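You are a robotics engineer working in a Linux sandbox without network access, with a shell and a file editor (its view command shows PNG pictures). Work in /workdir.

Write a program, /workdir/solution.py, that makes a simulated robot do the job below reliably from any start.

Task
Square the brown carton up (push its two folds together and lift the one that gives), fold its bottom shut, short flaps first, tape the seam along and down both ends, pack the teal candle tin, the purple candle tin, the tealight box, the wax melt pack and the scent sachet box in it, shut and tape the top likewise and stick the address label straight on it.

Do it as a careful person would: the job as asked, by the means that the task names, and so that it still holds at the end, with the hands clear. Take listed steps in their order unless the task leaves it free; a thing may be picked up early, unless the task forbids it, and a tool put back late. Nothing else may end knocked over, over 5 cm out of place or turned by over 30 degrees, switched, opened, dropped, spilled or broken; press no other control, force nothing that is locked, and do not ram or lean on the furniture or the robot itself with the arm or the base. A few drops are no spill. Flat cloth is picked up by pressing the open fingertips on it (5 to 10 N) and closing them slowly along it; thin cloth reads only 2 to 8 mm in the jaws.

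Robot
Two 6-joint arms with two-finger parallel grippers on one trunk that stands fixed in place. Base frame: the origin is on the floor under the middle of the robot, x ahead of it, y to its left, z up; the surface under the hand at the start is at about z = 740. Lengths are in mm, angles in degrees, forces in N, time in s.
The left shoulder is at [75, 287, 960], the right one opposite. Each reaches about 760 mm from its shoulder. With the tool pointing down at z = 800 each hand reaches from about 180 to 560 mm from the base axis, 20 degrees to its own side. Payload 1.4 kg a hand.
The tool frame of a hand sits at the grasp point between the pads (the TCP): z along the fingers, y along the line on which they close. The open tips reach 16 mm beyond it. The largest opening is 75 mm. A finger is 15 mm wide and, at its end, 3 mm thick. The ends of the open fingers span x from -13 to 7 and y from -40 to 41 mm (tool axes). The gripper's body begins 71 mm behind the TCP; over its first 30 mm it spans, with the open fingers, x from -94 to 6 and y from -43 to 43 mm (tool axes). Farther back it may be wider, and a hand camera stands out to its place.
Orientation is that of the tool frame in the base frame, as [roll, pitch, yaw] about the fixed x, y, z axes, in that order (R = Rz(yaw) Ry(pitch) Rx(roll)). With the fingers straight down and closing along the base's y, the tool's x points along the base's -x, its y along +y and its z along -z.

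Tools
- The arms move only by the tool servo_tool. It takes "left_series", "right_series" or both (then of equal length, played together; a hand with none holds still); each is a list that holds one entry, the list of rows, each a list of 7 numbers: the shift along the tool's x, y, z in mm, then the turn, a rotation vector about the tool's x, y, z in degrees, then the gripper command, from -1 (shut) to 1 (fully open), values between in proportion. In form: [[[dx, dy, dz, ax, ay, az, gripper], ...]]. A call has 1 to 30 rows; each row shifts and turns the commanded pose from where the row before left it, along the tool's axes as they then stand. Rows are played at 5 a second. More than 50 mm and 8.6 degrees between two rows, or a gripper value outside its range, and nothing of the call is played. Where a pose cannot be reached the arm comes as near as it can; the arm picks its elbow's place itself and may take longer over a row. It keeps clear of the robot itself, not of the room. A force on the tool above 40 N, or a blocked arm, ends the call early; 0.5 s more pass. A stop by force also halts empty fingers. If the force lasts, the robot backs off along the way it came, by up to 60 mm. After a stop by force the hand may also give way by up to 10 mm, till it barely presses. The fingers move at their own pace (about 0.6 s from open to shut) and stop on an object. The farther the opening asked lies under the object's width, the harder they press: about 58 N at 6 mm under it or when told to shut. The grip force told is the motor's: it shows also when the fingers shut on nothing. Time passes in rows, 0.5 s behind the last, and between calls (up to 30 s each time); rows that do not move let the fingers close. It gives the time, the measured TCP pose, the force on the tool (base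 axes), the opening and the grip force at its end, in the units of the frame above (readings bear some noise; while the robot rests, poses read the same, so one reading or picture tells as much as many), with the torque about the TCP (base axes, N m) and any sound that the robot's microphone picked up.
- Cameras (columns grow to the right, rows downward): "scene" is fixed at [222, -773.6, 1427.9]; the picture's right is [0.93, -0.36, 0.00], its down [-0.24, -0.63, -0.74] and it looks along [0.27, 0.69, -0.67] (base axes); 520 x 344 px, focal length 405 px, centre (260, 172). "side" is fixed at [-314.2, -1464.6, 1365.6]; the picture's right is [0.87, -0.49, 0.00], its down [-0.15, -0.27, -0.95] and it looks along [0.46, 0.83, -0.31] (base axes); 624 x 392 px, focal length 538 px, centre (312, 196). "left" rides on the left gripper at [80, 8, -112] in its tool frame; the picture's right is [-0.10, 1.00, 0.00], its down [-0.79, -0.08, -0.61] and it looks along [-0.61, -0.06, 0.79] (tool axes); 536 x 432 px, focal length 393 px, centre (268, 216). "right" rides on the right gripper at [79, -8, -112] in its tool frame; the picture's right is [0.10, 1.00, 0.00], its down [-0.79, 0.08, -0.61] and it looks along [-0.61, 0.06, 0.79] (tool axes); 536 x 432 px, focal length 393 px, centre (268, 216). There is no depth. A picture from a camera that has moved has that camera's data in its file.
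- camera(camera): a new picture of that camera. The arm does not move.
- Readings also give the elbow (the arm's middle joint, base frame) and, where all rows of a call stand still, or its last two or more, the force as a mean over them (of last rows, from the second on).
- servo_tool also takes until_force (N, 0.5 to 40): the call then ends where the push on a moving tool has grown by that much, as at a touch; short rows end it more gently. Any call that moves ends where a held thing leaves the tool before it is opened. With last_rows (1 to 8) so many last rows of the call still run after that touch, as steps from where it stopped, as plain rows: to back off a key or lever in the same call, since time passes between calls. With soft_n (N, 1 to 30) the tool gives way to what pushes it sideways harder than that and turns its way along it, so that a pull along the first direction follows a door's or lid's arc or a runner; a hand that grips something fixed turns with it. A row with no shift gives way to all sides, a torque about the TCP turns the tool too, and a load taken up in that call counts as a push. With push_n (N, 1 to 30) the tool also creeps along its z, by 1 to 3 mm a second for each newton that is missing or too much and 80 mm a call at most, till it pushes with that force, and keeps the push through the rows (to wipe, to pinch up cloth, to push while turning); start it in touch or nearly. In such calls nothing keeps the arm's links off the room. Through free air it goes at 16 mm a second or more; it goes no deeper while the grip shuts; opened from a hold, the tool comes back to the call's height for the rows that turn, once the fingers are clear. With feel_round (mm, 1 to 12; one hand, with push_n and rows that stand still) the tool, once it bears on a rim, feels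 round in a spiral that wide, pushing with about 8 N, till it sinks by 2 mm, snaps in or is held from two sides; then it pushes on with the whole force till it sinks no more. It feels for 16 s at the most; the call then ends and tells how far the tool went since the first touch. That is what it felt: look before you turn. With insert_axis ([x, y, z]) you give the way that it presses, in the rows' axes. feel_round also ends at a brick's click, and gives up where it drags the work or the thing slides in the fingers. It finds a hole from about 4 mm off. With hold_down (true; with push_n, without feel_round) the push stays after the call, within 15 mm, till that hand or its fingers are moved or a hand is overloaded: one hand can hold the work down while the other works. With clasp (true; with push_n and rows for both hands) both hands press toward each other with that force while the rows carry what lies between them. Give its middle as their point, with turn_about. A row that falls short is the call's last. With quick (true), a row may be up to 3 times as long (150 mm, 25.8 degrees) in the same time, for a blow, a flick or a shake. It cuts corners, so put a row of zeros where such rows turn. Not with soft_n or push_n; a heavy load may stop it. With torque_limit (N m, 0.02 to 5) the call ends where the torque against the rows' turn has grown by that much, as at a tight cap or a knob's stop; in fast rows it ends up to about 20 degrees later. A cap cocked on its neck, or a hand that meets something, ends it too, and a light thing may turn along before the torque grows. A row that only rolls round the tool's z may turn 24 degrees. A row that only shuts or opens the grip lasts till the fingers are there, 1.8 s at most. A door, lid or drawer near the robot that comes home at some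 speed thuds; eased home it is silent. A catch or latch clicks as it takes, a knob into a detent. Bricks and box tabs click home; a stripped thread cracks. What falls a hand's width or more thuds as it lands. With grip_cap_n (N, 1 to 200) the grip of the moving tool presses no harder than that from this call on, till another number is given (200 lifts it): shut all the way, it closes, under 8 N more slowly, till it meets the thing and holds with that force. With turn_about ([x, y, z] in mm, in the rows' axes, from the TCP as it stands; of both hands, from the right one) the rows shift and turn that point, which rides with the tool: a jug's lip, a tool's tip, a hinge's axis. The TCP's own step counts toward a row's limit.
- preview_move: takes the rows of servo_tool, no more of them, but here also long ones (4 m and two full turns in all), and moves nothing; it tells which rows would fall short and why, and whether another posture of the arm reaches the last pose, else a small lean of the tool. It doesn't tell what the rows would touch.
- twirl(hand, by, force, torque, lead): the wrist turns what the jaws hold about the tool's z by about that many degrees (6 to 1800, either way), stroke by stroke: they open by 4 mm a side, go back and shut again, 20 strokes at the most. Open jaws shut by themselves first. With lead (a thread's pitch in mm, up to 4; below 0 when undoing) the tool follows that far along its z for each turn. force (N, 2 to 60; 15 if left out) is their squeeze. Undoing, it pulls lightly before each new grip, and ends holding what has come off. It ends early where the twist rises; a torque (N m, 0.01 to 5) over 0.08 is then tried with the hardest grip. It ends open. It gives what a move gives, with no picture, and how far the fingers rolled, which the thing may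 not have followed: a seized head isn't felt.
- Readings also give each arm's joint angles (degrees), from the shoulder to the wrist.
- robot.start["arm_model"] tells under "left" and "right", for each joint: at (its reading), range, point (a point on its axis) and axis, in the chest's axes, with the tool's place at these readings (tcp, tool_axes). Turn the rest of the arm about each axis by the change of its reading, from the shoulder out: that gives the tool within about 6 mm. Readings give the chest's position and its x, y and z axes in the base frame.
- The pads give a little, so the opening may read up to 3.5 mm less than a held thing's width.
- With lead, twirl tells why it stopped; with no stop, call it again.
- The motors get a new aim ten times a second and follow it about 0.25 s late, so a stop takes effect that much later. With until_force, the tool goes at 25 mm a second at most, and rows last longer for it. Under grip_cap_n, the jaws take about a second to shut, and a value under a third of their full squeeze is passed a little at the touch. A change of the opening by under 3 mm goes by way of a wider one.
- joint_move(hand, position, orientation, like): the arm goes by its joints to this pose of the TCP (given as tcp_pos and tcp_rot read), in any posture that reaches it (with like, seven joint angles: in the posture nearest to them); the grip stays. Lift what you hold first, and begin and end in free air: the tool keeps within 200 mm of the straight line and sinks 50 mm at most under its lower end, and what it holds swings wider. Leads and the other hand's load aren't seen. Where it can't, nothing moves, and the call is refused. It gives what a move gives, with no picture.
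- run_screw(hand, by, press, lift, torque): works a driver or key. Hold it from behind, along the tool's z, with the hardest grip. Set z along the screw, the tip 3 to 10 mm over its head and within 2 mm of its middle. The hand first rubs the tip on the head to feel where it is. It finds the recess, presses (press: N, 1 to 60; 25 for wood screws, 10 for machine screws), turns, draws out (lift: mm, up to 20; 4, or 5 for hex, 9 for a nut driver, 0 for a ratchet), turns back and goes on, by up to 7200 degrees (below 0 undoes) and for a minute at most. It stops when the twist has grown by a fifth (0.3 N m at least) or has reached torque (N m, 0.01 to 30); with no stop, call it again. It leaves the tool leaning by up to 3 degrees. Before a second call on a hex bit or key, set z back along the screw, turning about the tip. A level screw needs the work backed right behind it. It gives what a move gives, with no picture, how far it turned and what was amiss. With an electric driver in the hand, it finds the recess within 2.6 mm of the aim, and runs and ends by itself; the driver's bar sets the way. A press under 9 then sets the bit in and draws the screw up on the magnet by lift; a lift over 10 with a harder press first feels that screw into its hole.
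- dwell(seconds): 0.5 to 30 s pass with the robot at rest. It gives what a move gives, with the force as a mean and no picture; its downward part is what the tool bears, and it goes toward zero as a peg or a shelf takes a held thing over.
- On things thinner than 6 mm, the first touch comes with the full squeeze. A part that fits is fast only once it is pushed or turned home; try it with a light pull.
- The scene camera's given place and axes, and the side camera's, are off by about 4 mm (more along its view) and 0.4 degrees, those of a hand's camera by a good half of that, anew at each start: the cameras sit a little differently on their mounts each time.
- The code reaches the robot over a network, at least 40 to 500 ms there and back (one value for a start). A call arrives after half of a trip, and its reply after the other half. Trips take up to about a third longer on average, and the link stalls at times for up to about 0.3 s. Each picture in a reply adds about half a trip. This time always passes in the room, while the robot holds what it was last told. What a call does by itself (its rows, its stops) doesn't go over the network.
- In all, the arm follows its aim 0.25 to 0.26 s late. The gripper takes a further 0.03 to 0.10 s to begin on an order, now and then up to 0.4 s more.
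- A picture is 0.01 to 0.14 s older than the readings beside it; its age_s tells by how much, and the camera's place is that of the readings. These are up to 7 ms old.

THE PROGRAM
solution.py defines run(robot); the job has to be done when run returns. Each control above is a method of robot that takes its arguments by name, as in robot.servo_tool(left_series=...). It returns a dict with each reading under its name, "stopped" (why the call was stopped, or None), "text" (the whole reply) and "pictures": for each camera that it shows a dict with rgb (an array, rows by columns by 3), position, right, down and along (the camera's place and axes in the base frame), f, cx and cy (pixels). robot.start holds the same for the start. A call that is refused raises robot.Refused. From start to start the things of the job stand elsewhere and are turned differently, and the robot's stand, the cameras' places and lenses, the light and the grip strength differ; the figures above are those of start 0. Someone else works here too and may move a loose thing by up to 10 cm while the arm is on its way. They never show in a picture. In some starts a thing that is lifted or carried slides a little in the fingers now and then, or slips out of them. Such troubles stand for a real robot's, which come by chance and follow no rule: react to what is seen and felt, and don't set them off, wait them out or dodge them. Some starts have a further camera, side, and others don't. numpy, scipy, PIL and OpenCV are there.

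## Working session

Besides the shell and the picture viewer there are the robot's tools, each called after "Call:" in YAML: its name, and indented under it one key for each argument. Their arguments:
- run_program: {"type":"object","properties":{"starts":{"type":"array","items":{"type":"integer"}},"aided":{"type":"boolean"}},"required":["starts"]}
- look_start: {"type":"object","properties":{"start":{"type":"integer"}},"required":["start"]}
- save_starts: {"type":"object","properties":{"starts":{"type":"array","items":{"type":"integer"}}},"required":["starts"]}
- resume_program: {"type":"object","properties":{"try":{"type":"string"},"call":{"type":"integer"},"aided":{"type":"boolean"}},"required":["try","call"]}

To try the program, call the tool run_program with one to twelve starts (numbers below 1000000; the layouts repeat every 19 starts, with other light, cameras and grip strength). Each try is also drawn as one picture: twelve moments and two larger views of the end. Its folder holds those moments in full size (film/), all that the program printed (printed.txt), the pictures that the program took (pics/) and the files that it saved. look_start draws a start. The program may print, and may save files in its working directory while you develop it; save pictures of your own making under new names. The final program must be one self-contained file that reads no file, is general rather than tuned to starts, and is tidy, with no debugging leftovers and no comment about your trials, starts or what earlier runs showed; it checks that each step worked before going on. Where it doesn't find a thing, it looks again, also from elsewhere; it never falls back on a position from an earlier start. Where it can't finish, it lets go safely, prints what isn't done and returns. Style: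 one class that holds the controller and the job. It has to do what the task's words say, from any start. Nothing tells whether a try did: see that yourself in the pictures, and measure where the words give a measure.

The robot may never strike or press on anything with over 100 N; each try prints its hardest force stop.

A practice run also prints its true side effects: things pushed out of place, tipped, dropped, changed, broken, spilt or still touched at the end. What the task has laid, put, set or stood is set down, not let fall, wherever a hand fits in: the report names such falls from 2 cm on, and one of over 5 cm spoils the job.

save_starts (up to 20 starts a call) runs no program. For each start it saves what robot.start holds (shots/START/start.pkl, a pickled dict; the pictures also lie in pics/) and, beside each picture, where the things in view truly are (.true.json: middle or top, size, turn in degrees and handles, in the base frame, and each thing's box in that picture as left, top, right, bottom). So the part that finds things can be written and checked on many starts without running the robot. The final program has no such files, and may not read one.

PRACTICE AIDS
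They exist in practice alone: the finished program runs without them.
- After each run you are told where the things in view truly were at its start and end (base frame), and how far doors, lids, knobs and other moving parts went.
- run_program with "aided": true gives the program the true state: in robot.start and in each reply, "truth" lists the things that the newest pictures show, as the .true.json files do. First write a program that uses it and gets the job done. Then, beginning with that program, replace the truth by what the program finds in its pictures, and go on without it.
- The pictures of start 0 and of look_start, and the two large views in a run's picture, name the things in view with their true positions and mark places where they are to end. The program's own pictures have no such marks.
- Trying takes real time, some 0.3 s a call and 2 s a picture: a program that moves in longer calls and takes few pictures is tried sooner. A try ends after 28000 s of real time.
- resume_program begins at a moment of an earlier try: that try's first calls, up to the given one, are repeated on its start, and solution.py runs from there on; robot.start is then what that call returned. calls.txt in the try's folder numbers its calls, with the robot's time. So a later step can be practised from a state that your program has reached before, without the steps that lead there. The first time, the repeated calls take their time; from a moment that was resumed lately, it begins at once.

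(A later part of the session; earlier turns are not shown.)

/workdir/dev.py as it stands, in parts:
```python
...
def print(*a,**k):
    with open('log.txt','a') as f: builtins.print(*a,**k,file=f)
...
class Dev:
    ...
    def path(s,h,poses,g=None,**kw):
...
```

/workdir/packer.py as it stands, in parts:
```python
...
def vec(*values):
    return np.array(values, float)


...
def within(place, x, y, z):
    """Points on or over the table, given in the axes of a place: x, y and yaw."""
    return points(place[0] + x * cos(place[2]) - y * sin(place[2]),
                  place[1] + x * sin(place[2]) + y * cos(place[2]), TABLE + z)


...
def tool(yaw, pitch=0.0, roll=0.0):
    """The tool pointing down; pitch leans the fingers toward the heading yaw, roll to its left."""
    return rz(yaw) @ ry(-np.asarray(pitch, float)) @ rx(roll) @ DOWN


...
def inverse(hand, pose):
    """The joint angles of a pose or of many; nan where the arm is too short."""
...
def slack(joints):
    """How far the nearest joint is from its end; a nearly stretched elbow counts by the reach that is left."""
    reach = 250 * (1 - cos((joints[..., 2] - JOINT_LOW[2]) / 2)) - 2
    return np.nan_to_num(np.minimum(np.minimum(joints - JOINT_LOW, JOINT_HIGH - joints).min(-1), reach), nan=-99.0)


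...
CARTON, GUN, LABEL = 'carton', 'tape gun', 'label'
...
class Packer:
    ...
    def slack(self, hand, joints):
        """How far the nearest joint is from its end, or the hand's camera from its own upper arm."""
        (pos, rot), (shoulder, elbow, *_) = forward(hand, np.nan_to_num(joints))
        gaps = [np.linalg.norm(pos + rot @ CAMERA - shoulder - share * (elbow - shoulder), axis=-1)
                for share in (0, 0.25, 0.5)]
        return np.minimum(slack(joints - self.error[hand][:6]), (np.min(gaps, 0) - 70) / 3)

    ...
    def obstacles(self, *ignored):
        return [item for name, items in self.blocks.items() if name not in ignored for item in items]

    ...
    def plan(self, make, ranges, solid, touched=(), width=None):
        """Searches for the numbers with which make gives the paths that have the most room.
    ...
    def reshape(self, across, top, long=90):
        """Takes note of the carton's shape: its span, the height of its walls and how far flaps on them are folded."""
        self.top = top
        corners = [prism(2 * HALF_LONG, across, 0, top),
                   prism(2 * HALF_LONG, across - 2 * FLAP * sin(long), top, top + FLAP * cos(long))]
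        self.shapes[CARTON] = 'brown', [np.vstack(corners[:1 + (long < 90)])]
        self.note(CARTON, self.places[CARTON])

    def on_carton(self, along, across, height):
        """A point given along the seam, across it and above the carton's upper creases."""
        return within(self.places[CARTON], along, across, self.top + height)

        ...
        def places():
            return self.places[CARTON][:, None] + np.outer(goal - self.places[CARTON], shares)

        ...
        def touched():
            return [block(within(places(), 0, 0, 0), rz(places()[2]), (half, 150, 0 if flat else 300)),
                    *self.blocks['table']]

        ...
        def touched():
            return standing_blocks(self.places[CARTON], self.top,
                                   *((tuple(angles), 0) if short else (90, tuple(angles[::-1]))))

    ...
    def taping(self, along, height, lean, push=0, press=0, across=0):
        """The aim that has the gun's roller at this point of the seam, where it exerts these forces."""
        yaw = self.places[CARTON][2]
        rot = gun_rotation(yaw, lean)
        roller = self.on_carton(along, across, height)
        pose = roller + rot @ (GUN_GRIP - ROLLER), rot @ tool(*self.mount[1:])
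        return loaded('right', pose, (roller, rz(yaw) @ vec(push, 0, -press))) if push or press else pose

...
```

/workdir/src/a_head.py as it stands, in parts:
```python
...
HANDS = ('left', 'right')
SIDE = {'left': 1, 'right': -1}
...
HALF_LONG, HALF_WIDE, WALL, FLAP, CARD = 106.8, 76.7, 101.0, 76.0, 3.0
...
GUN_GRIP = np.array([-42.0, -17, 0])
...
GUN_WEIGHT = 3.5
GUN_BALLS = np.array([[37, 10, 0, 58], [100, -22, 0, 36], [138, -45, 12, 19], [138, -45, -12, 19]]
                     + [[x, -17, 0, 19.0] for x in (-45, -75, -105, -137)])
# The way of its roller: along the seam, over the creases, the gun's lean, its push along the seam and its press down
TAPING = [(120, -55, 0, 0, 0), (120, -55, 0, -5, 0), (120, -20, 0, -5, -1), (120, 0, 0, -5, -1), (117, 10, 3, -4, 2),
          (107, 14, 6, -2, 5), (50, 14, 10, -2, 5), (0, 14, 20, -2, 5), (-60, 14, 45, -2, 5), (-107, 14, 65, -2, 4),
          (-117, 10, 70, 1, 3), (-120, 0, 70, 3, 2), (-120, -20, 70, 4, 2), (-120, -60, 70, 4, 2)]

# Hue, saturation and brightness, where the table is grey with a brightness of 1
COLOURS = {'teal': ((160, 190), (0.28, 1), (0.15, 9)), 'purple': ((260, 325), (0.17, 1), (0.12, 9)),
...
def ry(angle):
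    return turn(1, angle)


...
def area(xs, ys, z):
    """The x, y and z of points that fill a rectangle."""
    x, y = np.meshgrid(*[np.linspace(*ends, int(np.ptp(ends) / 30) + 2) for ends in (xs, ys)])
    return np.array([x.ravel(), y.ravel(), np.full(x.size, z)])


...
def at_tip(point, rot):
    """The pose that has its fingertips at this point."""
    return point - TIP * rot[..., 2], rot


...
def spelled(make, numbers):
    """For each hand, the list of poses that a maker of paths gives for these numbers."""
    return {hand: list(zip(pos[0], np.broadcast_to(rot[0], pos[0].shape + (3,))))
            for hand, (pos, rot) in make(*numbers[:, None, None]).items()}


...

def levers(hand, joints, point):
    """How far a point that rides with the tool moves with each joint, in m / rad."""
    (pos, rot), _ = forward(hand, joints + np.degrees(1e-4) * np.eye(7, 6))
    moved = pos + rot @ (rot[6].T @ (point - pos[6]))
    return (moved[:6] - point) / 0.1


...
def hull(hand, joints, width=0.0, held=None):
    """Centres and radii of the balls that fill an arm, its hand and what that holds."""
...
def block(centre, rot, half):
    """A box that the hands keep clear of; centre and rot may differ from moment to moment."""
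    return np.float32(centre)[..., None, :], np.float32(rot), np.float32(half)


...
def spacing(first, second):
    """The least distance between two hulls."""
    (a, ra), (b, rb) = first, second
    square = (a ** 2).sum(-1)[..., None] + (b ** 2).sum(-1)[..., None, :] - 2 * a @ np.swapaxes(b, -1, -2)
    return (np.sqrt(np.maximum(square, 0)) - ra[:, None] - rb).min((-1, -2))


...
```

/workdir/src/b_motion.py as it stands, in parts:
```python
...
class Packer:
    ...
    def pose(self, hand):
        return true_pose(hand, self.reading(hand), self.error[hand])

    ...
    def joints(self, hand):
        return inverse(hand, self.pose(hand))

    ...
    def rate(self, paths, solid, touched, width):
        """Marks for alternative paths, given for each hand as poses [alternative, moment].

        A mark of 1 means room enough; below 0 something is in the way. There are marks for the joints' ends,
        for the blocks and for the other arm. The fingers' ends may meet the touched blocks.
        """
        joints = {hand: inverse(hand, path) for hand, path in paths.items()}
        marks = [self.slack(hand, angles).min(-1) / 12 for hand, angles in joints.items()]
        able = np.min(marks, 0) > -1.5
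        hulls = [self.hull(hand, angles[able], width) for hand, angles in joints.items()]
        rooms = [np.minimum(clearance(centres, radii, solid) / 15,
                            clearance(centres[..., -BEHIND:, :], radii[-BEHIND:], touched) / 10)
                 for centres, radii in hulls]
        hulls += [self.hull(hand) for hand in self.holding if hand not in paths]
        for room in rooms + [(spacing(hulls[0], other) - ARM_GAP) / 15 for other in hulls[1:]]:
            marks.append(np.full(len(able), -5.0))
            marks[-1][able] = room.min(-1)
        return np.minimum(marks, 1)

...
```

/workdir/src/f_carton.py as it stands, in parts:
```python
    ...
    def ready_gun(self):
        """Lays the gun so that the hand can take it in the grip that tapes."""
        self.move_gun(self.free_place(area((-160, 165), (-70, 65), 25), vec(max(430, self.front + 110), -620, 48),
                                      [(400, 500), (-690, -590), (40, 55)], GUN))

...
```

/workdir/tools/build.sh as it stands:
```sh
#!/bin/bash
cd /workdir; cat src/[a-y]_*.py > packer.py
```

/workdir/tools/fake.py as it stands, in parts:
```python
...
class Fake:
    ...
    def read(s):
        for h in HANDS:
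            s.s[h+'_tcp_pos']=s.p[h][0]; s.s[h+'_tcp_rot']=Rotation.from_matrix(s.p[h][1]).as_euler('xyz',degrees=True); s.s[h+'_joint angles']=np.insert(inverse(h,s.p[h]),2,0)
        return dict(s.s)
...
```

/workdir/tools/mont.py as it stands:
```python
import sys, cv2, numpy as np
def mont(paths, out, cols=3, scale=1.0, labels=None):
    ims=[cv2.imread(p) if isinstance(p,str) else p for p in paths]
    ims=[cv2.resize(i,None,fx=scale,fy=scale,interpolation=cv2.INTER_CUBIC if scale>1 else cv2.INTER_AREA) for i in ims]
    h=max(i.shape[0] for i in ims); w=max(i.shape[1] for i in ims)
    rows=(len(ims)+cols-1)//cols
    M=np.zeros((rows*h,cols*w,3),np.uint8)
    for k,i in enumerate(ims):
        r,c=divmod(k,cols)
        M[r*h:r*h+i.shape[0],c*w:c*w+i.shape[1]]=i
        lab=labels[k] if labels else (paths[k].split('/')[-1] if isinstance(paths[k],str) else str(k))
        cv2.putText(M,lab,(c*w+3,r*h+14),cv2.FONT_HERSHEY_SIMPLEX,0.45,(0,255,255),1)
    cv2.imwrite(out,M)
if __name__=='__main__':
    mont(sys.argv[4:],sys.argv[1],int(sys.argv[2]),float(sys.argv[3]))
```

Call:
resume_program:
  try: "047_start17"
  call: 229
  aided: true

```text
start 17: the program ran to its end; ended at 421 s after 1 calls; force stops 0; side effects: none; picture: runs/049_start17/film.png
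truly, at the start (base frame, mm): brown carton middle [523.0, -275.0, 742.0], turned -90.0 degrees; candle tin middle [574.0, -93.0, 759.0], turned 18.0 degrees; brown carton inside top [478.0, -275.0, 818.0], turned -90.0 degrees; candle tin middle [519.0, 170.0, 759.0], turned 50.0 degrees; tealight box middle [378.0, 59.0, 758.0], turned 87.0 degrees; wax melt pack middle [459.0, -36.0, 752.0], turned -107.0 degrees; scent sachet box middle [629.0, 112.0, 751.0], turned 145.0 degrees; address label middle [666.0, -40.0, 815.0], turned -90.0 degrees; brown carton left bottom flap middle [438.0, -245.0, 748.0], turned to 0.0 degrees (shut 90.0, open 0.0); brown carton front bottom flap middle [434.0, -275.0, 742.0], turned to 0.0 degrees (shut 90.0, open 0.0); brown carton left wall middle [523.0, -245.0, 748.0], turned to 2.0 degrees (shut 90.0, open 0.0); brown carton back bottom flap middle [434.0, -425.0, 751.0], turned to 0.0 degrees (shut 90.0, open 0.0); brown carton left top flap middle [608.0, -245.0, 748.0], turned to 0.0 degrees (shut 90.0, open 0.0); brown carton right bottom flap middle [438.0, -455.0, 744.0], turned to -0.0 degrees (shut 90.0, open 0.0); brown carton back wall middle [523.0, -425.0, 751.0], turned to 178.0 degrees (shut 90.0, open 0.0); brown carton front top flap middle [612.0, -275.0, 742.0], turned to 0.0 degrees (shut 90.0, open 0.0)
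truly, at the end (base frame, mm): brown carton middle [394.0, -190.0, 866.0], turned -66.0 degrees; candle tin middle [564.0, 274.0, 759.0], turned 19.0 degrees; candle tin middle [519.0, 170.0, 759.0], turned 50.0 degrees; tealight box middle [413.0, 164.0, 758.0], turned 160.0 degrees; wax melt pack middle [422.0, 262.0, 752.0], turned -14.0 degrees; scent sachet box middle [629.0, 112.0, 751.0], turned 145.0 degrees; address label middle [666.0, -40.0, 815.0], turned -90.0 degrees; brown carton front bottom flap middle [422.0, -178.0, 939.0], turned to 53.6 degrees (shut 90.0, open 0.0); brown carton back bottom flap middle [508.0, -143.0, 940.0], turned to 53.0 degrees (shut 90.0, open 0.0); brown carton left bottom flap middle [437.0, -98.0, 909.0], turned to 95.7 degrees (shut 90.0, open 0.0); brown carton left wall middle [422.0, -62.0, 866.0], turned to 88.9 degrees (shut 90.0, open 0.0); brown carton back wall middle [536.0, -131.0, 866.0], turned to 91.1 degrees (shut 90.0, open 0.0); brown carton right bottom flap middle [493.0, -223.0, 914.0], turned to 87.9 degrees (shut 90.0, open 0.0); brown carton right wall middle [508.0, -258.0, 866.0], turned to 88.9 degrees (shut 90.0, open 0.0); brown carton left top flap middle [422.0, -62.0, 781.0], turned to -0.0 degrees (shut 90.0, open 0.0); brown carton front top flap middle [399.0, -188.0, 777.0], turned to 7.9 degrees (shut 90.0, open 0.0)
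truly, parts that move: brown carton left bottom flap turns from 90 (shut) to 0 (open) degrees: 0 at the start, 0 to 95.7 on the way, 95.7 at the end; brown carton front bottom flap turns from 90 (shut) to 0 (open) degrees: 0 at the start, 0 to 53.6 on the way, 53.6 at the end; brown carton left wall turns from 90 (shut) to 0 (open) degrees: 2 at the start, 2 to 88.9 on the way, 88.9 at the end; brown carton back bottom flap turns from 90 (shut) to 0 (open) degrees: 0 at the start, 0 to 53 on the way, 53 at the end; brown carton left top flap turns from 90 (shut) to 0 (open) degrees: 0 at the start, 0 to 0 on the way, -0 at the end; brown carton right bottom flap turns from 90 (shut) to 0 (open) degrees: -0 at the start, -0 to 87.9 on the way, 87.9 at the end; brown carton back wall turns from 90 (shut) to 0 (open) degrees: 178 at the start, 91.1 to 178 on the way, 91.1 at the end; brown carton front top flap turns from 90 (shut) to 0 (open) degrees: 0 at the start, 0 to 7.9 on the way, 7.9 at the end
EXC
```

```bash
cd /workdir; cut -c1-200 runs/049_start17/log.txt
```

```text
230 plan take_gun -8.25 [-42.   0.   5.] 0.0s
    why right slack -99@0 q[-37.  nan  nan  nan  86. -50.]; gap nan@0
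Traceback (most recent call last):
  File "/workdir/packer.py", line 1433, in take_gun
    self.mount = self.approach(GUN, make, mounts, lambda: self.obstacles('table', GUN),
                 ~~~~~~~~~~~~~^^^^^^^^^^^^^^^^^^^^^^^^^^^^^^^^^^^^^^^^^^^^^^^^^^^^^^^^^
  File "/workdir/packer.py", line 1007, in approach
    raise Failed(f'there is no room for the hands at the {name}')
packer.Failed: there is no room for the hands at the tape gun
```

```bash
cd /workdir; cat > /tmp/g.py <<'E'
import sys,pickle; sys.path.insert(0,'/workdir')
from packer import *
for x,y in ((430,-620),(400,-600),(400,-570),(430,-570),(380,-620)):
  for yaw in (32,40,48):
    o=[]
    for gx,t,pitch in ((-42,180,-15),(-42,0,5),(-42,0,30),(-42,0,48),(-80,0,48),(-110,0,45)):
      r=[slack(inverse('right',(within(vec(x,y,yaw),gx,-17,29+h),tool(yaw+t,pitch)))) for h in (0,60)]
      o.append('%3.0f/%3.0f'%tuple(r))
    print(x,y,yaw,'  '.join(o))
E
python3 /tmp/g.py
```

```text
430 -620 32  23/ 19   14/  9   22/ 18   23/ 20   20/ 16   17/ 14
430 -620 40  13/  9   12/  8   14/  9    9/  6    3/ -2    0/-99
430 -620 48   3/ -0   11/  6    5/  1  -99/-99  -99/-99  -99/-99
400 -600 32  28/ 28   31/ 26   34/ 32   27/ 27   20/ 20   16/ 16
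400 -600 40  28/ 25   29/ 24   25/ 24   16/ 16    9/  9    7/  5
400 -600 48  19/ 15   27/ 23   17/ 16    5/  2   -0/-11   -8/-99
400 -570 32  26/ 26   41/ 31   37/ 37   30/ 30   22/ 22   18/ 18
400 -570 40  33/ 31   38/ 30   28/ 28   19/ 19   12/ 12    9/  9
400 -570 48  31/ 26   30/ 29   19/ 19    8/  8    2/  2   -0/ -0
430 -570 32  22/ 22   30/ 24   40/ 37   35/ 35   27/ 27   23/ 23
430 -570 40  30/ 29   28/ 23   31/ 28   23/ 23   16/ 16   13/ 13
430 -570 48  23/ 19   27/ 22   22/ 20   12/ 11    6/  2    4/ -3
380 -620 32  31/ 29   31/ 25   30/ 29   22/ 22   15/ 15   12/ 12
380 -620 40  25/ 21   29/ 24   21/ 21   11/ 11    5/  2    3/ -3
380 -620 48  15/ 12   24/ 23   13/ 12    1/ -6  -99/-99  -99/-99
```

```bash
cd /workdir; python3 - <<'E'
s=open('src/f_carton.py').read()
s=s.replace('''vec(max(430, self.front + 110), -620, 48),
                                      [(400, 500), (-690, -590), (40, 55)], GUN))''','''vec(max(400, self.front + 70), -600, 34),
                                      [(350, 430), (-640, -570), (28, 40)], GUN))''').replace("area((-160, 165), (-70, 65), 25)","area((-160, 165), (-70, 65), 25)")
open('src/f_carton.py','w').write(s)
s=open('src/b_motion.py').read()
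s=s.replace('''        marks = [self.slack(hand, angles).min(-1) / 12 for hand, angles in joints.items()]
''','''        marks = [np.fmax(self.slack(hand, joints[hand]) / 12, -2 - stretch(hand, paths[hand]) / 200).min(-1)
                 for hand in paths]
''')
open('src/b_motion.py','w').write(s)
s=open('src/a_head.py').read()
s=s.replace('''def levers(''','''def stretch(hand, pose):
    """About how far a pose has the wrist from the shoulder."""
    return np.linalg.norm(pose[0] - pose[1] @ vec(44, 0, 230) - vec(60, 300 * SIDE[hand], 960), axis=-1)


def levers(''')
open('src/a_head.py','w').write(s)
E
tools/build.sh
```

```text
(no output)
```

Call:
resume_program:
  try: "047_start17"
  call: 229
  aided: true

```text
start 17: the program ran to its end; ended at 589 s after 78 calls; force stops 1, the hardest at 41 N; side effects: none; picture: runs/050_start17/film.png
truly, at the start (base frame, mm): brown carton middle [523.0, -275.0, 742.0], turned -90.0 degrees; candle tin middle [574.0, -93.0, 759.0], turned 18.0 degrees; brown carton inside top [478.0, -275.0, 818.0], turned -90.0 degrees; candle tin middle [519.0, 170.0, 759.0], turned 50.0 degrees; tealight box middle [378.0, 59.0, 758.0], turned 87.0 degrees; wax melt pack middle [459.0, -36.0, 752.0], turned -107.0 degrees; scent sachet box middle [629.0, 112.0, 751.0], turned 145.0 degrees; address label middle [666.0, -40.0, 815.0], turned -90.0 degrees; brown carton left bottom flap middle [438.0, -245.0, 748.0], turned to 0.0 degrees (shut 90.0, open 0.0); brown carton front bottom flap middle [434.0, -275.0, 742.0], turned to 0.0 degrees (shut 90.0, open 0.0); brown carton left wall middle [523.0, -245.0, 748.0], turned to 2.0 degrees (shut 90.0, open 0.0); brown carton back bottom flap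 middle [434.0, -425.0, 751.0], turned to 0.0 degrees (shut 90.0, open 0.0); brown carton left top flap middle [608.0, -245.0, 748.0], turned to 0.0 degrees (shut 90.0, open 0.0); brown carton right bottom flap middle [438.0, -455.0, 744.0], turned to -0.0 degrees (shut 90.0, open 0.0); brown carton back wall middle [523.0, -425.0, 751.0], turned to 178.0 degrees (shut 90.0, open 0.0); brown carton front top flap middle [612.0, -275.0, 742.0], turned to 0.0 degrees (shut 90.0, open 0.0)
truly, at the end (base frame, mm): brown carton middle [391.0, -207.0, 866.0], turned -65.0 degrees; candle tin middle [564.0, 274.0, 759.0], turned 19.0 degrees; brown carton inside top [461.0, -175.0, 911.0], turned -65.0 degrees; candle tin middle [519.0, 170.0, 759.0], turned 50.0 degrees; tealight box middle [413.0, 164.0, 758.0], turned 160.0 degrees; wax melt pack middle [422.0, 262.0, 752.0], turned -14.0 degrees; scent sachet box middle [629.0, 112.0, 751.0], turned 145.0 degrees; address label middle [666.0, -40.0, 815.0], turned -90.0 degrees; red tape gun middle [464.0, -633.0, 769.0], turned 44.0 degrees; brown carton right wall middle [507.0, -272.0, 866.0], turned to 88.9 degrees (shut 90.0, open 0.0); brown carton right top flap middle [507.0, -272.0, 781.0], turned to 0.0 degrees (shut 90.0, open 0.0); brown carton right bottom flap middle [491.0, -238.0, 912.0], turned to 91.0 degrees (shut 90.0, open 0.0)
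truly, parts that move: brown carton left bottom flap turns from 90 (shut) to 0 (open) degrees: 0 at the start, 0 to 95.7 on the way, 95 at the end; brown carton front bottom flap turns from 90 (shut) to 0 (open) degrees: 0 at the start, 0 to 90.5 on the way, 90.4 at the end; brown carton left wall turns from 90 (shut) to 0 (open) degrees: 2 at the start, 2 to 89 on the way, 88.9 at the end; brown carton back bottom flap turns from 90 (shut) to 0 (open) degrees: 0 at the start, 0 to 90.3 on the way, 89.3 at the end; brown carton left top flap turns from 90 (shut) to 0 (open) degrees: 0 at the start, 0 to 0 on the way, -0 at the end; brown carton right bottom flap turns from 90 (shut) to 0 (open) degrees: -0 at the start, -0 to 92.1 on the way, 91 at the end; brown carton back wall turns from 90 (shut) to 0 (open) degrees: 178 at the start, 91 to 178 on the way, 91.1 at the end; brown carton front top flap turns from 90 (shut) to 0 (open) degrees: 0 at the start, 0 to 8.6 on the way, 7.8 at the end
```

```bash
cd /workdir; cut -c1-200 runs/050_start17/log.txt
```

```text
230 plan take_gun 1.00 [-65.  -0.  52.] 0.0s
232 spot tape gun FAILED
238 spot tape gun (563 -659 12) moved (-3 2 0) 0.71 1.41 err (6 17 2)
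238 plan take_gun 0.99 [-58.  -0.  52.] 0.0s
240 spot tape gun FAILED
245 spot tape gun (563 -659 12) moved (0 -0 0) 0.72 1.43 err (6 17 2)
245 plan take_gun 0.96 [-57.  -0.  52.] 0.0s
247 spot tape gun (573 -659 12) moved (11 -0 -0) 0.64 0.57 err (16 17 2)
250 gun 21.8 R(534 -686 762)(-3 3 1) C(394 -190 866)y-66t90
258 ready [ 414. -600.   34.] (10 18 2) R(388 -637 827)(1 -1 -2) C(394 -190 866)y-66t90 rw=89
##### ready call 258 t 471.4
258 plan hold_flaps 0.95 [ 40. -62.] 0.0s
262 spot carton (461 -153 -65) moved (-9 -1 4) 0.78 1.29 err (-4 8 1)
265 down L(437 -101 921)(-0 0 16) R(388 -638 827)(-0 -1 1) C(393 -190 866)y-66t90 fbf=90 ftf=8 kbf=90 kw=91 lbf=96 rbf=90
265 plan take_gun 1.00 [-42. 180. -15.] 0.1s
268 spot tape gun (413 -601 34) moved (-1 -1 0) 0.88 0.55 err (9 17 2)
271 gun 22.0 L(436 -101 921)(-1 1 15) R(393 -637 754)(-1 2 1) C(393 -191 866)y-66t90 fbf=90 ftf=8 kbf=90 kw=91 lbf=96 rbf=90
274 before L(436 -101 920)(-1 1 15) R(551 -307 1043)(2 -1 -4) C(393 -191 866)y-66t90 G(541 -343 1013)t90 fbf=90 ftf=9 kbf=90 kw=91 lbf=96 rbf=91
276 top L(436 -101 920)(-0 0 15) R(489 -185 1101)(1 0 0) C(393 -191 866)y-66t90 G(482 -222 1075)t88 fbf=90 kbf=90 kw=91 lbf=96 lw=89 rbf=92
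277 plan hold_aside -0.72 [-70. -52.  49. -30.] 0.5s
    why left slack 24@0 q[ 28.  45.  66.  34.  44. -22.]; solid 80 robot ball -1 moment 0; touched 23 carton ball -42 moment 0; gap 1@8
    why right slack 25@5 q[ 75.  27. 110. -36. 153. -61.]; solid 86 robot ball -10 moment 7; touched 80 carton ball -10 moment 8; gap 1@8
  !! 282 right row 10 (row 10: the arm would meet the other arm; short by 8.0 mm and 2.0 degrees)
282 down L(492 -60 921)(2 3 14) R(383 35 1077)(1 -19 4) C(393 -190 866)y-66t90 G(380 -15 1067)t100 fbf=89 kbf=90 kw=91 lbf=96 lw=89 rbf=90
  STOP 283 stopped in row 9 (right hand): the force on the tool passed its limit at 41 N (the readings are from after the stop); the commanded pose is now the measured one
292 cut 20 L(488 -42 893)(-0 1 -2) R(433 -26 1070)(-1 1 14) C(386 -194 864)y-66t89 G(427 -75 1066)t81 fbf=90 kbf=89 kw=91 lbf=96 lw=89 rbf=90
  !! 293 right row 11 (row 11: the arm would meet the other arm; short by 10.0 mm and 3.0 degrees)
  sound 294 snap
294 taped L(488 -60 963)(-3 4 -3) R(388 69 1100)(-4 -10 8) C(391 -207 866)y-65t90 G(381 27 1080)t89 fbf=90 kbf=89 kw=91 lbf=95 lw=89 rbf=91
##### taped call 307 t 588.1
```

```bash
cd /workdir; ls runs/050_start17/pics/*.png runs/050_start17/film | tr '\n' ' '; cd runs/050_start17; python3 ../../tools/mont.py ../../view/a.png 3 1.0 v231_right.jpg v232_right.jpg v247_right.jpg v268_right.jpg $(ls pics/*_left.png | tail -3) $(ls pics/*scene.png | tail -1) $(ls pics/*side.png | tail -1) 2>&1 | tail -1; ls *.jpg
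```

```text
runs/050_start17/pics/274_scene.png runs/050_start17/pics/277_right.png runs/050_start17/pics/279_right.png runs/050_start17/pics/284_scene.png runs/050_start17/pics/286_right.png runs/050_start17/pics/288_right.png runs/050_start17/pics/291_scene.png runs/050_start17/pics/293_right.png runs/050_start17/pics/304_scene.png runs/050_start17/pics/307_left.png runs/050_start17/pics/308_scene.png runs/050_start17/pics/314_right.png runs/050_start17/pics/322_left.png runs/050_start17/pics/324_left.png runs/050_start17/pics/355_scene.png runs/050_start17/pics/356_side.png  runs/050_start17/film: 00_419s.png 01_419s.png 02_442s.png 03_442s.png 04_453s.png 05_472s.png 06_482s.png 07_510s.png 08_539s.png 09_572s.png 10_588s.png 11_589s.png 
v232_right.jpg
v234_right.jpg
v238_scene.jpg
v240_right.jpg
v242_right.jpg
v245_scene.jpg
v247_right.jpg
v261_left.jpg
v262_scene.jpg
v268_right.jpg
```

```bash
cd /workdir/runs/050_start17; python3 ../../tools/mont.py ../../view/a.png 3 1.0 v232_right.jpg v247_right.jpg v268_right.jpg v261_left.jpg pics/322_left.png pics/324_left.png film/08_539s.png pics/355_scene.png pics/356_side.png
```

```text
(no output)
```

View /workdir/view/a.png

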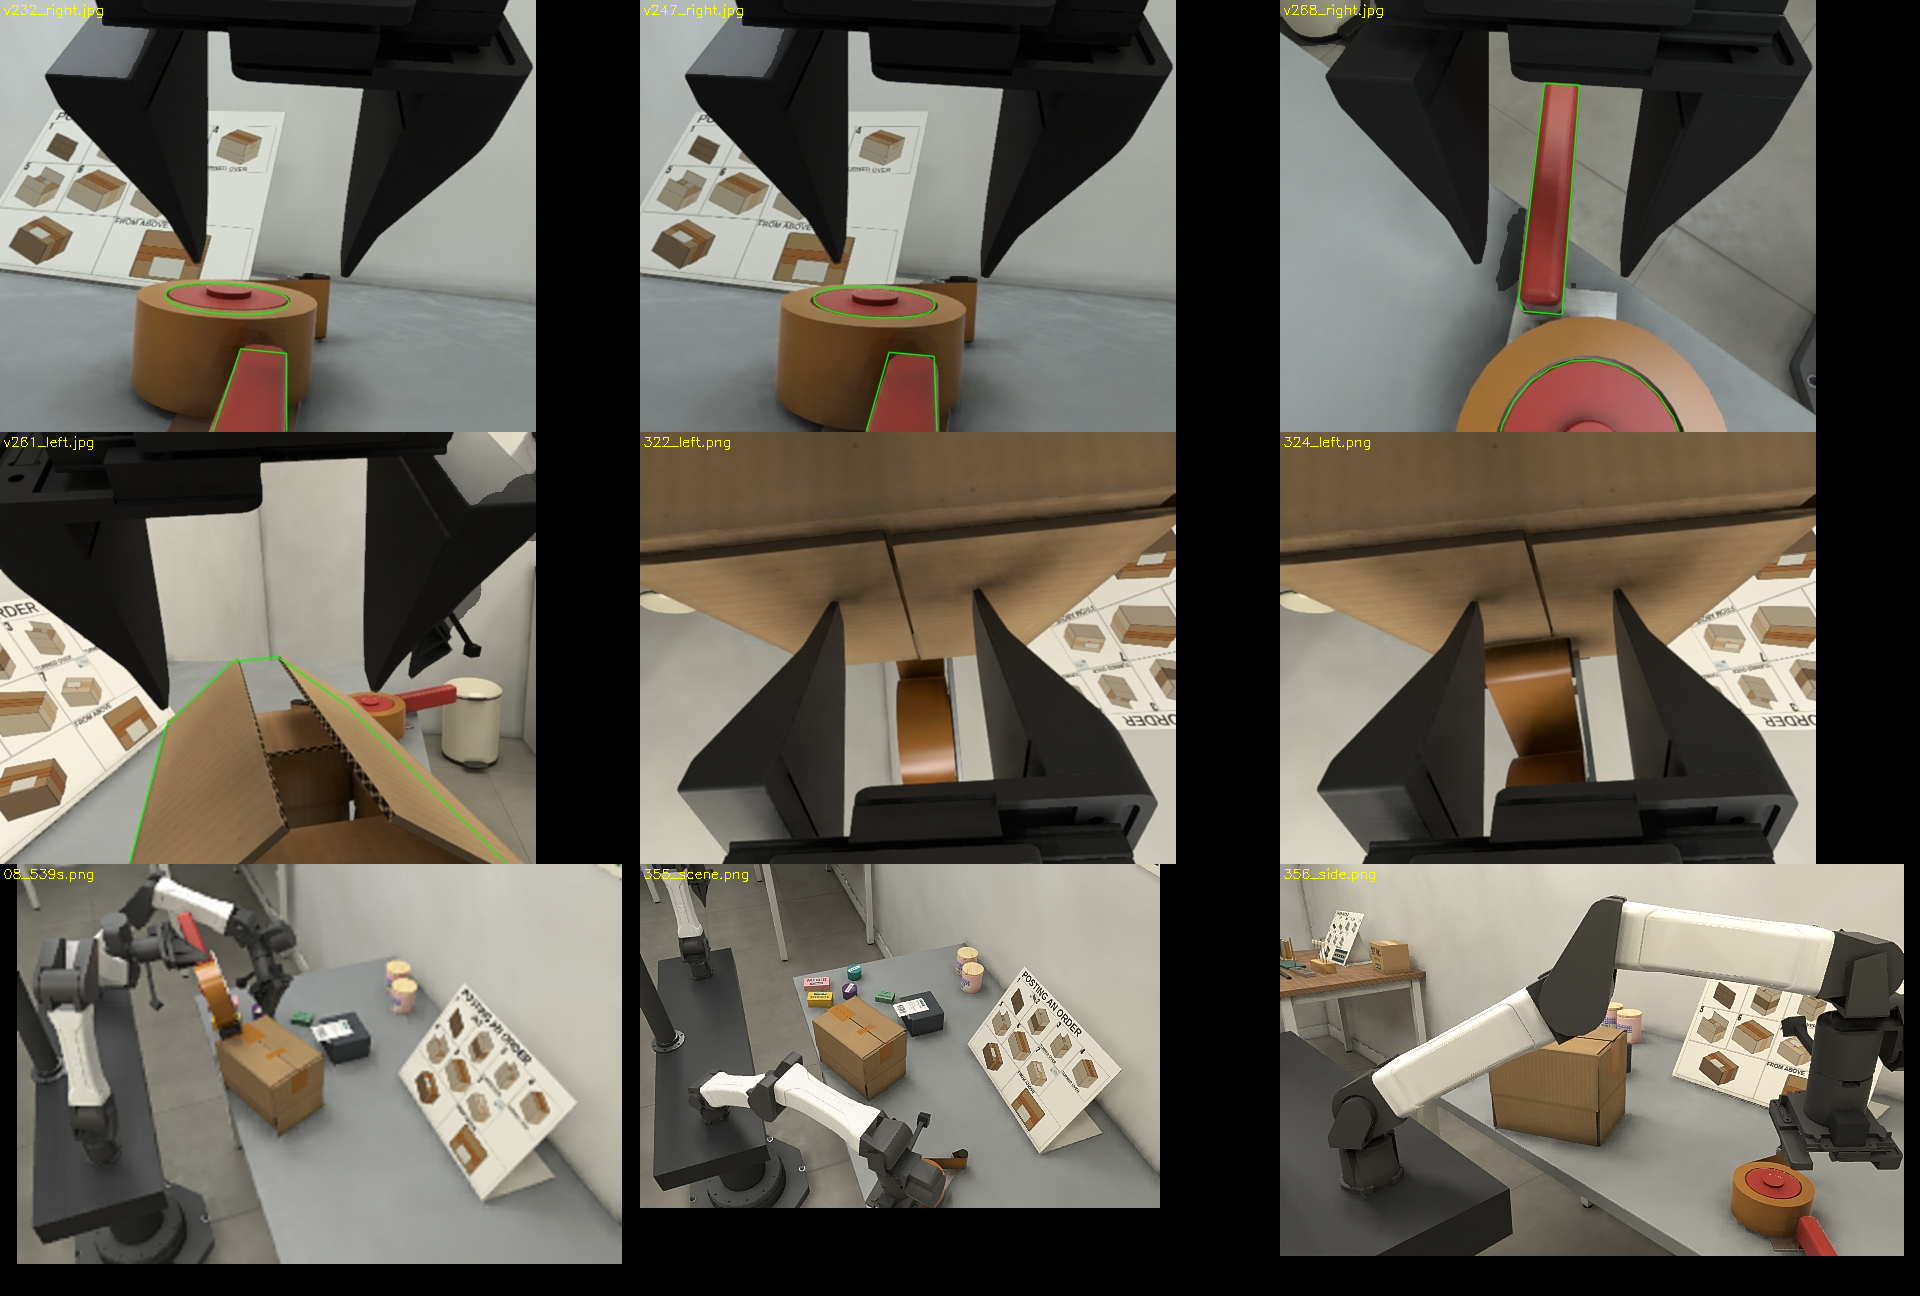

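```bash
cd /workdir; python3 - <<'E'
s=open('src/a_head.py').read()
a=s.index('GUN_BALLS ='); b=s.index('# The way of its roller')
s=s[:a]+'''GUN_BALLS = np.array([[*spot, z, 22.0] for z in (-8, 8) for spot in
                      ((73, 8), (54, 41), (16, 41), (-3, 8), (16, -25), (54, -25), (100, -25), (138, -45))]
                     + [[x, -17, 0, 18] for x in (-45, -75, -105, -140)])
'''+s[b:]
open('src/a_head.py','w').write(s)
E
tools/build.sh; cat > tools/work2.py <<'E'
import sys; sys.path.insert(0,'/workdir/tools')
from fake import *
class Got(Exception): pass
class P(Packer):
    def approach(s,name,make,ranges,solid,touched,width,cameras=0):
        x,m=s.plan(make,ranges,solid(),touched(),width); raise Got(m,x)
def mark(f,*a):
    try: f(*a)
    except Got as g: return g.args
def dense(T,n=3):
    T=np.array(T,float); k=np.linspace(0,len(T)-1,(len(T)-1)*n+1); return np.array([np.interp(k,np.arange(len(T)),c) for c in T.T]).T
def aside(p,top,v=62):
    p.mount=vec(-42,180,-15); rot=tool(180,-15); p.held['right']=np.column_stack([(GUN_BALLS[:,:3]-GUN_GRIP)@rot,GUN_BALLS[:,3]]); p.grip['right']=22
    p.reshape(2*HALF_WIDE,top)
    allp=[p.taping(*t[:3]) for t in dense(TAPING+[(-120,-60,20,0,0)],1)]
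    sl=p.slack('right',inverse('right',tuple(np.array(x) for x in zip(*allp)))).min()
    path=[p.taping(*t) for t in dense([(50,14,10),(0,14,20),(-60,14,45),(-107,14,65),(-120,-60,70),(-120,-60,45),(-120,-60,20)],3)]
    def make(along,*st):
        pos,rot=at_tip(p.on_carton(along,v,3+np.zeros(len(path))),tool(*st))
        return {'left':(pos,rot),'right':tuple(np.array(parts)+0*like for parts,like in zip(zip(*path),(pos,rot)))}
    x,m=p.plan(make,[(-90,-40,70),(-130,-50,60),(-25,20,60),(-60,-15,50)],p.obstacles(CARTON),p.blocks[CARTON],0)
    S=spelled(make,x); H=[p.hull(h,inverse(h,tuple(np.array(z) for z in zip(*S[h]))),0) for h in HANDS]
    p.held['right']=None
    return sl,m,spacing(*H).min(),x
if __name__=='__main__':
  for x in (400,430,460):
    for y in (-110,-150,-190):
        for yaw in (-42,-50,-58):
            p=P(Fake(9)); W=vec(x,y,yaw); p.places[CARTON]=W
            p.blocks['poster']=[block((min(x,440)+330+80,-300,900),np.eye(3),(80,230,190))]
            a=aside(p,177); b=aside(p,104)
            print(x,y,yaw,'bottom sl%3.0f m%5.2f gap%3.0f'%a[:3],a[3].round(),' top sl%3.0f m%5.2f gap%3.0f'%b[:3],b[3].round(),flush=True)
E
python3 tools/work2.py
```

```text
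400 -110 -42 bottom sl 18 m 1.00 gap 30 [-27. -46.  27. -26.]  top sl  5 m-1.37 gap 27 [-41. -44.  20. -23.]
400 -110 -50 bottom sl 23 m 1.00 gap 30 [-39. -40.  30. -31.]  top sl 11 m-1.37 gap 27 [-42. -53.  22. -23.]
400 -110 -58 bottom sl 19 m 1.00 gap 28 [-90. -51.  46. -34.]  top sl 19 m-1.17 gap 27 [-51. -42.  23. -34.]
400 -150 -42 bottom sl 10 m 0.77 gap 27 [-39. -44.  24. -23.]  top sl -1 m-1.37 gap 27 [-40. -43.  21. -23.]
400 -150 -50 bottom sl 17 m 1.00 gap 30 [-37. -40.  27. -28.]  top sl  4 m-1.37 gap 28 [-46. -51.  22. -23.]
400 -150 -58 bottom sl 20 m 1.00 gap 29 [-71. -35.  30. -39.]  top sl 11 m-1.17 gap 27 [-48. -44.  25. -30.]
400 -190 -42 bottom sl  1 m 0.06 gap 28 [-43. -41.  28. -23.]  top sl -6 m-1.37 gap 28 [-38. -42.  23. -23.]
400 -190 -50 bottom sl 12 m 0.91 gap 26 [-42. -39.  30. -27.]  top sl -1 m-1.37 gap 28 [-44. -43.  24. -26.]
400 -190 -58 bottom sl 17 m 1.00 gap 28 [-59. -44.  38. -31.]  top sl  4 m-1.17 gap 27 [-44. -41.  26. -29.]
430 -110 -42 bottom sl 19 m 1.00 gap 30 [-50. -46.  30. -27.]  top sl  7 m-1.05 gap 27 [-42. -45.  21. -23.]
430 -110 -50 bottom sl 25 m 1.00 gap 27 [-53. -45.  33. -29.]  top sl 14 m-0.50 gap 27 [-44. -49.  23. -23.]
430 -110 -58 bottom sl 23 m 0.92 gap 26 [-90. -36.  47. -55.]  top sl 21 m 0.83 gap 27 [-61. -35.  27. -40.]
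430 -150 -42 bottom sl  9 m 0.74 gap 29 [-45. -42.  27. -24.]  top sl -1 m-1.05 gap 27 [-44. -43.  23. -22.]
430 -150 -50 bottom sl 20 m 1.00 gap 30 [-45. -47.  34. -30.]  top sl  7 m-0.50 gap 27 [-48. -45.  25. -24.]
430 -150 -58 bottom sl 24 m 0.99 gap 27 [-88. -81.  60. -12.]  top sl 14 m 0.83 gap 27 [-60. -42.  29. -35.]
430 -190 -42 bottom sl  0 m 0.02 gap 28 [-51. -42.  31. -24.]  top sl -9 m-1.05 gap 28 [-46. -43.  27. -23.]
430 -190 -50 bottom sl 12 m 0.94 gap 30 [-33. -26.  30. -36.]  top sl  2 m-0.50 gap 27 [-47. -45.  30. -25.]
430 -190 -58 bottom sl 20 m 1.00 gap 29 [-78. -37.  38. -41.]  top sl  7 m 0.59 gap 27 [-52. -42.  32. -34.]
460 -110 -42 bottom sl 19 m 1.00 gap 29 [-41. -31.  29. -29.]  top sl  6 m-0.49 gap 28 [-42. -45.  25. -23.]
460 -110 -50 bottom sl 28 m 1.00 gap 29 [-59. -30.  34. -41.]  top sl 16 m 0.71 gap 27 [-51. -41.  27. -27.]
460 -110 -58 bottom sl 27 m 0.35 gap 17 [-90. -30.  47. -60.]  top sl 25 m 1.00 gap 27 [-90. -34.  32. -45.]
460 -150 -42 bottom sl 10 m 0.79 gap 28 [-47. -38.  31. -25.]  top sl -2 m-0.49 gap 29 [-45. -42.  27. -24.]
460 -150 -50 bottom sl 23 m 1.00 gap 29 [-55. -31.  30. -37.]  top sl  9 m 0.71 gap 28 [-53. -48.  31. -25.]
460 -150 -58 bottom sl 28 m 0.93 gap 26 [-88. -30.  48. -60.]  top sl 17 m 0.97 gap 27 [-78. -70.  51. -19.]
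460 -190 -42 bottom sl  1 m 0.05 gap 28 [-51. -36.  34. -27.]  top sl-11 m-0.89 gap 28 [-53. -39.  29. -25.]
460 -190 -50 bottom sl 13 m 1.00 gap 29 [-64. -37.  34. -31.]  top sl  2 m 0.15 gap 27 [-50. -34.  30. -31.]
460 -190 -58 bottom sl 23 m 1.00 gap 27 [-89. -48.  51. -37.]  top sl 11 m 0.90 gap 27 [-70. -39.  35. -35.]
```

```bash
cd /workdir; python3 - <<'E'
s=open('src/a_head.py').read()
a=s.index('TAPING = '); b=s.index('# Hue, saturation')
s=s[:a]+'''TAPING = [(120, -55, 0, 0, 0), (120, -55, 0, -5, 0), (120, -20, 0, -5, -1), (120, 0, 0, -5, -1), (117, 10, 3, -4, 2),
          (107, 14, 6, -2, 5), (50, 14, 10, -2, 5), (0, 14, 20, -2, 5), (-60, 14, 35, -2, 5), (-107, 14, 48, -2, 4),
          (-117, 10, 50, 1, 3), (-120, 0, 50, 3, 2), (-120, -20, 50, 4, 2), (-120, -60, 50, 4, 2)]

'''+s[b:]
open('src/a_head.py','w').write(s)
E
tools/build.sh; python3 - <<'E'
s=open('/workdir/tools/work2.py').read()
s=s.replace("[(50,14,10),(0,14,20),(-60,14,45),(-107,14,65),(-120,-60,70),(-120,-60,45),(-120,-60,20)]","[(50,14,10),(0,14,20),(-60,14,35),(-107,14,48),(-120,-60,50),(-120,-60,20)]")
s=s[:s.index("if __name__")]+'''
if __name__=='__main__':
  for x in (400,430,460):
    for y in (-110,-150):
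        for yaw in (-50,-57,-64):
            p=P(Fake(9)); W=vec(x,y,yaw); p.places[CARTON]=W
            p.blocks['poster']=[block(vec(x+195,-300,740)+ry(18)@vec(75,0,130),ry(18),(80,230,190))]
            a=aside(p,177); b=aside(p,104); o=[]
            for top in (177,104):
                p.reshape(2*HALF_WIDE,top)
                o+=[mark(p.folding,True,(0,0),(155,155),(48,48),(-45,0,45))[0],mark(p.folding,False,(0,0),(0,90),(42,62),(-45,0,45))[0]]
            p.places[CARTON]=vec(min(x-30,425),-140,-85); o.append(mark(p.shove,W,(-35,35),(253,153))[0])
            p.places[CARTON]=W; o+=[mark(p.shove,W,(-55,90),(153,180))[0],mark(p.shove,W,(0,30),(180,153))[0]]
            print(x,y,yaw,'bottom sl%3.0f m%5.2f'%a[:2],' top sl%3.0f m%5.2f'%b[:2],' folds %5.2f %5.2f %5.2f %5.2f flips %5.2f %5.2f %5.2f'%tuple(o),flush=True)
'''
open('/workdir/tools/work2.py','w').write(s)
E
python3 tools/work2.py
```

```text
400 -110 -50 bottom sl 23 m 1.00  top sl 11 m 0.83  folds  0.45  1.00  0.54  1.00 flips  0.86  1.00  0.93
400 -110 -57 bottom sl 28 m 1.00  top sl 18 m 1.00  folds  0.31  0.96  0.51  0.95 flips  1.00  1.00  1.00
400 -110 -64 bottom sl 24 m 0.08  top sl 16 m 0.80  folds  0.28  0.98  0.61  1.00 flips  1.00  1.00  1.00
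400 -150 -50 bottom sl 17 m 1.00  top sl  4 m 0.37  folds  0.40  1.00  0.37  1.00 flips  0.62  0.95  0.01
400 -150 -57 bottom sl 22 m 1.00  top sl 10 m 0.83  folds  0.35  1.00  0.39  1.00 flips  0.91  1.00  0.97
400 -150 -64 bottom sl 25 m 0.87  top sl 16 m 0.93  folds  0.49  1.00  0.76  1.00 flips  1.00  0.99  1.00
430 -110 -50 bottom sl 25 m 1.00  top sl 14 m 1.00  folds  0.47  1.00  0.46  1.00 flips  0.87  0.81  0.49
430 -110 -57 bottom sl 31 m 0.96  top sl 20 m 1.00  folds  0.42  1.00  0.38  1.00 flips  1.00  1.00  1.00
430 -110 -64 bottom sl 28 m-0.28  top sl 23 m 0.18  folds  0.44  0.96  0.76  1.00 flips  1.00  1.00  1.00
430 -150 -50 bottom sl 20 m 1.00  top sl  7 m 0.61  folds  0.36  1.00  0.46  1.00 flips  0.46 -5.00 -0.94
430 -150 -57 bottom sl 24 m 1.00  top sl 13 m 1.00  folds  0.41  0.93  0.48  0.93 flips  0.97  1.00  0.91
430 -150 -64 bottom sl 30 m 0.66  top sl 19 m 0.91  folds  0.37  0.95  0.60  1.00 flips  1.00  1.00  1.00
460 -110 -50 bottom sl 28 m 1.00  top sl 18 m 1.00  folds  0.42  0.91  0.37  0.93 flips -5.00 -5.00 -0.19
460 -110 -57 bottom sl 34 m 0.98  top sl 24 m 1.00  folds  0.37  1.00  0.38  0.97 flips  1.00  0.95  0.99
460 -110 -64 bottom sl 32 m-0.48  top sl 29 m-0.32  folds  0.44  0.71  0.52  1.00 flips  1.00  1.00  1.00
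460 -150 -50 bottom sl 21 m 1.00  top sl 11 m 0.91  folds  0.20  0.96  0.29  1.00 flips -5.00 -5.00 -1.59
460 -150 -57 bottom sl 27 m 0.97  top sl 16 m 1.00  folds  0.32  0.84  0.43  1.00 flips  0.83  0.65  0.50
460 -150 -64 bottom sl 33 m 0.11  top sl 23 m 0.45  folds  0.25  0.72  0.51  0.90 flips  1.00  1.00  1.00
```

```bash
cd /workdir; cat > /tmp/m.py <<'E'
import sys; sys.path.insert(0,'/workdir')
from packer import *
from PIL import Image
out=[]
for f in ('277_right','293_right','314_right'):
    rgb=np.array(Image.open(f'runs/050_start17/pics/{f}.png').convert('RGB')); b=cv2.GaussianBlur(np.float32(rgb),(0,0),.7)
    hsv=cv2.cvtColor(b/150,cv2.COLOR_RGB2HSV); h,s,v=np.moveaxis(hsv,-1,0); red=((h+10)%360<=24)&(v>.2)
    im=rgb.copy(); im[red&(s>.3)]=(0,0,255); im[red&(s>.4)]=(0,255,255); im[red&(s>.52)]=(0,255,0); out.append(im[::-1,::-1,::-1])
cv2.imwrite('view/a.png',np.hstack(out))
E
python3 /tmp/m.py
```

```text
(no output)
```

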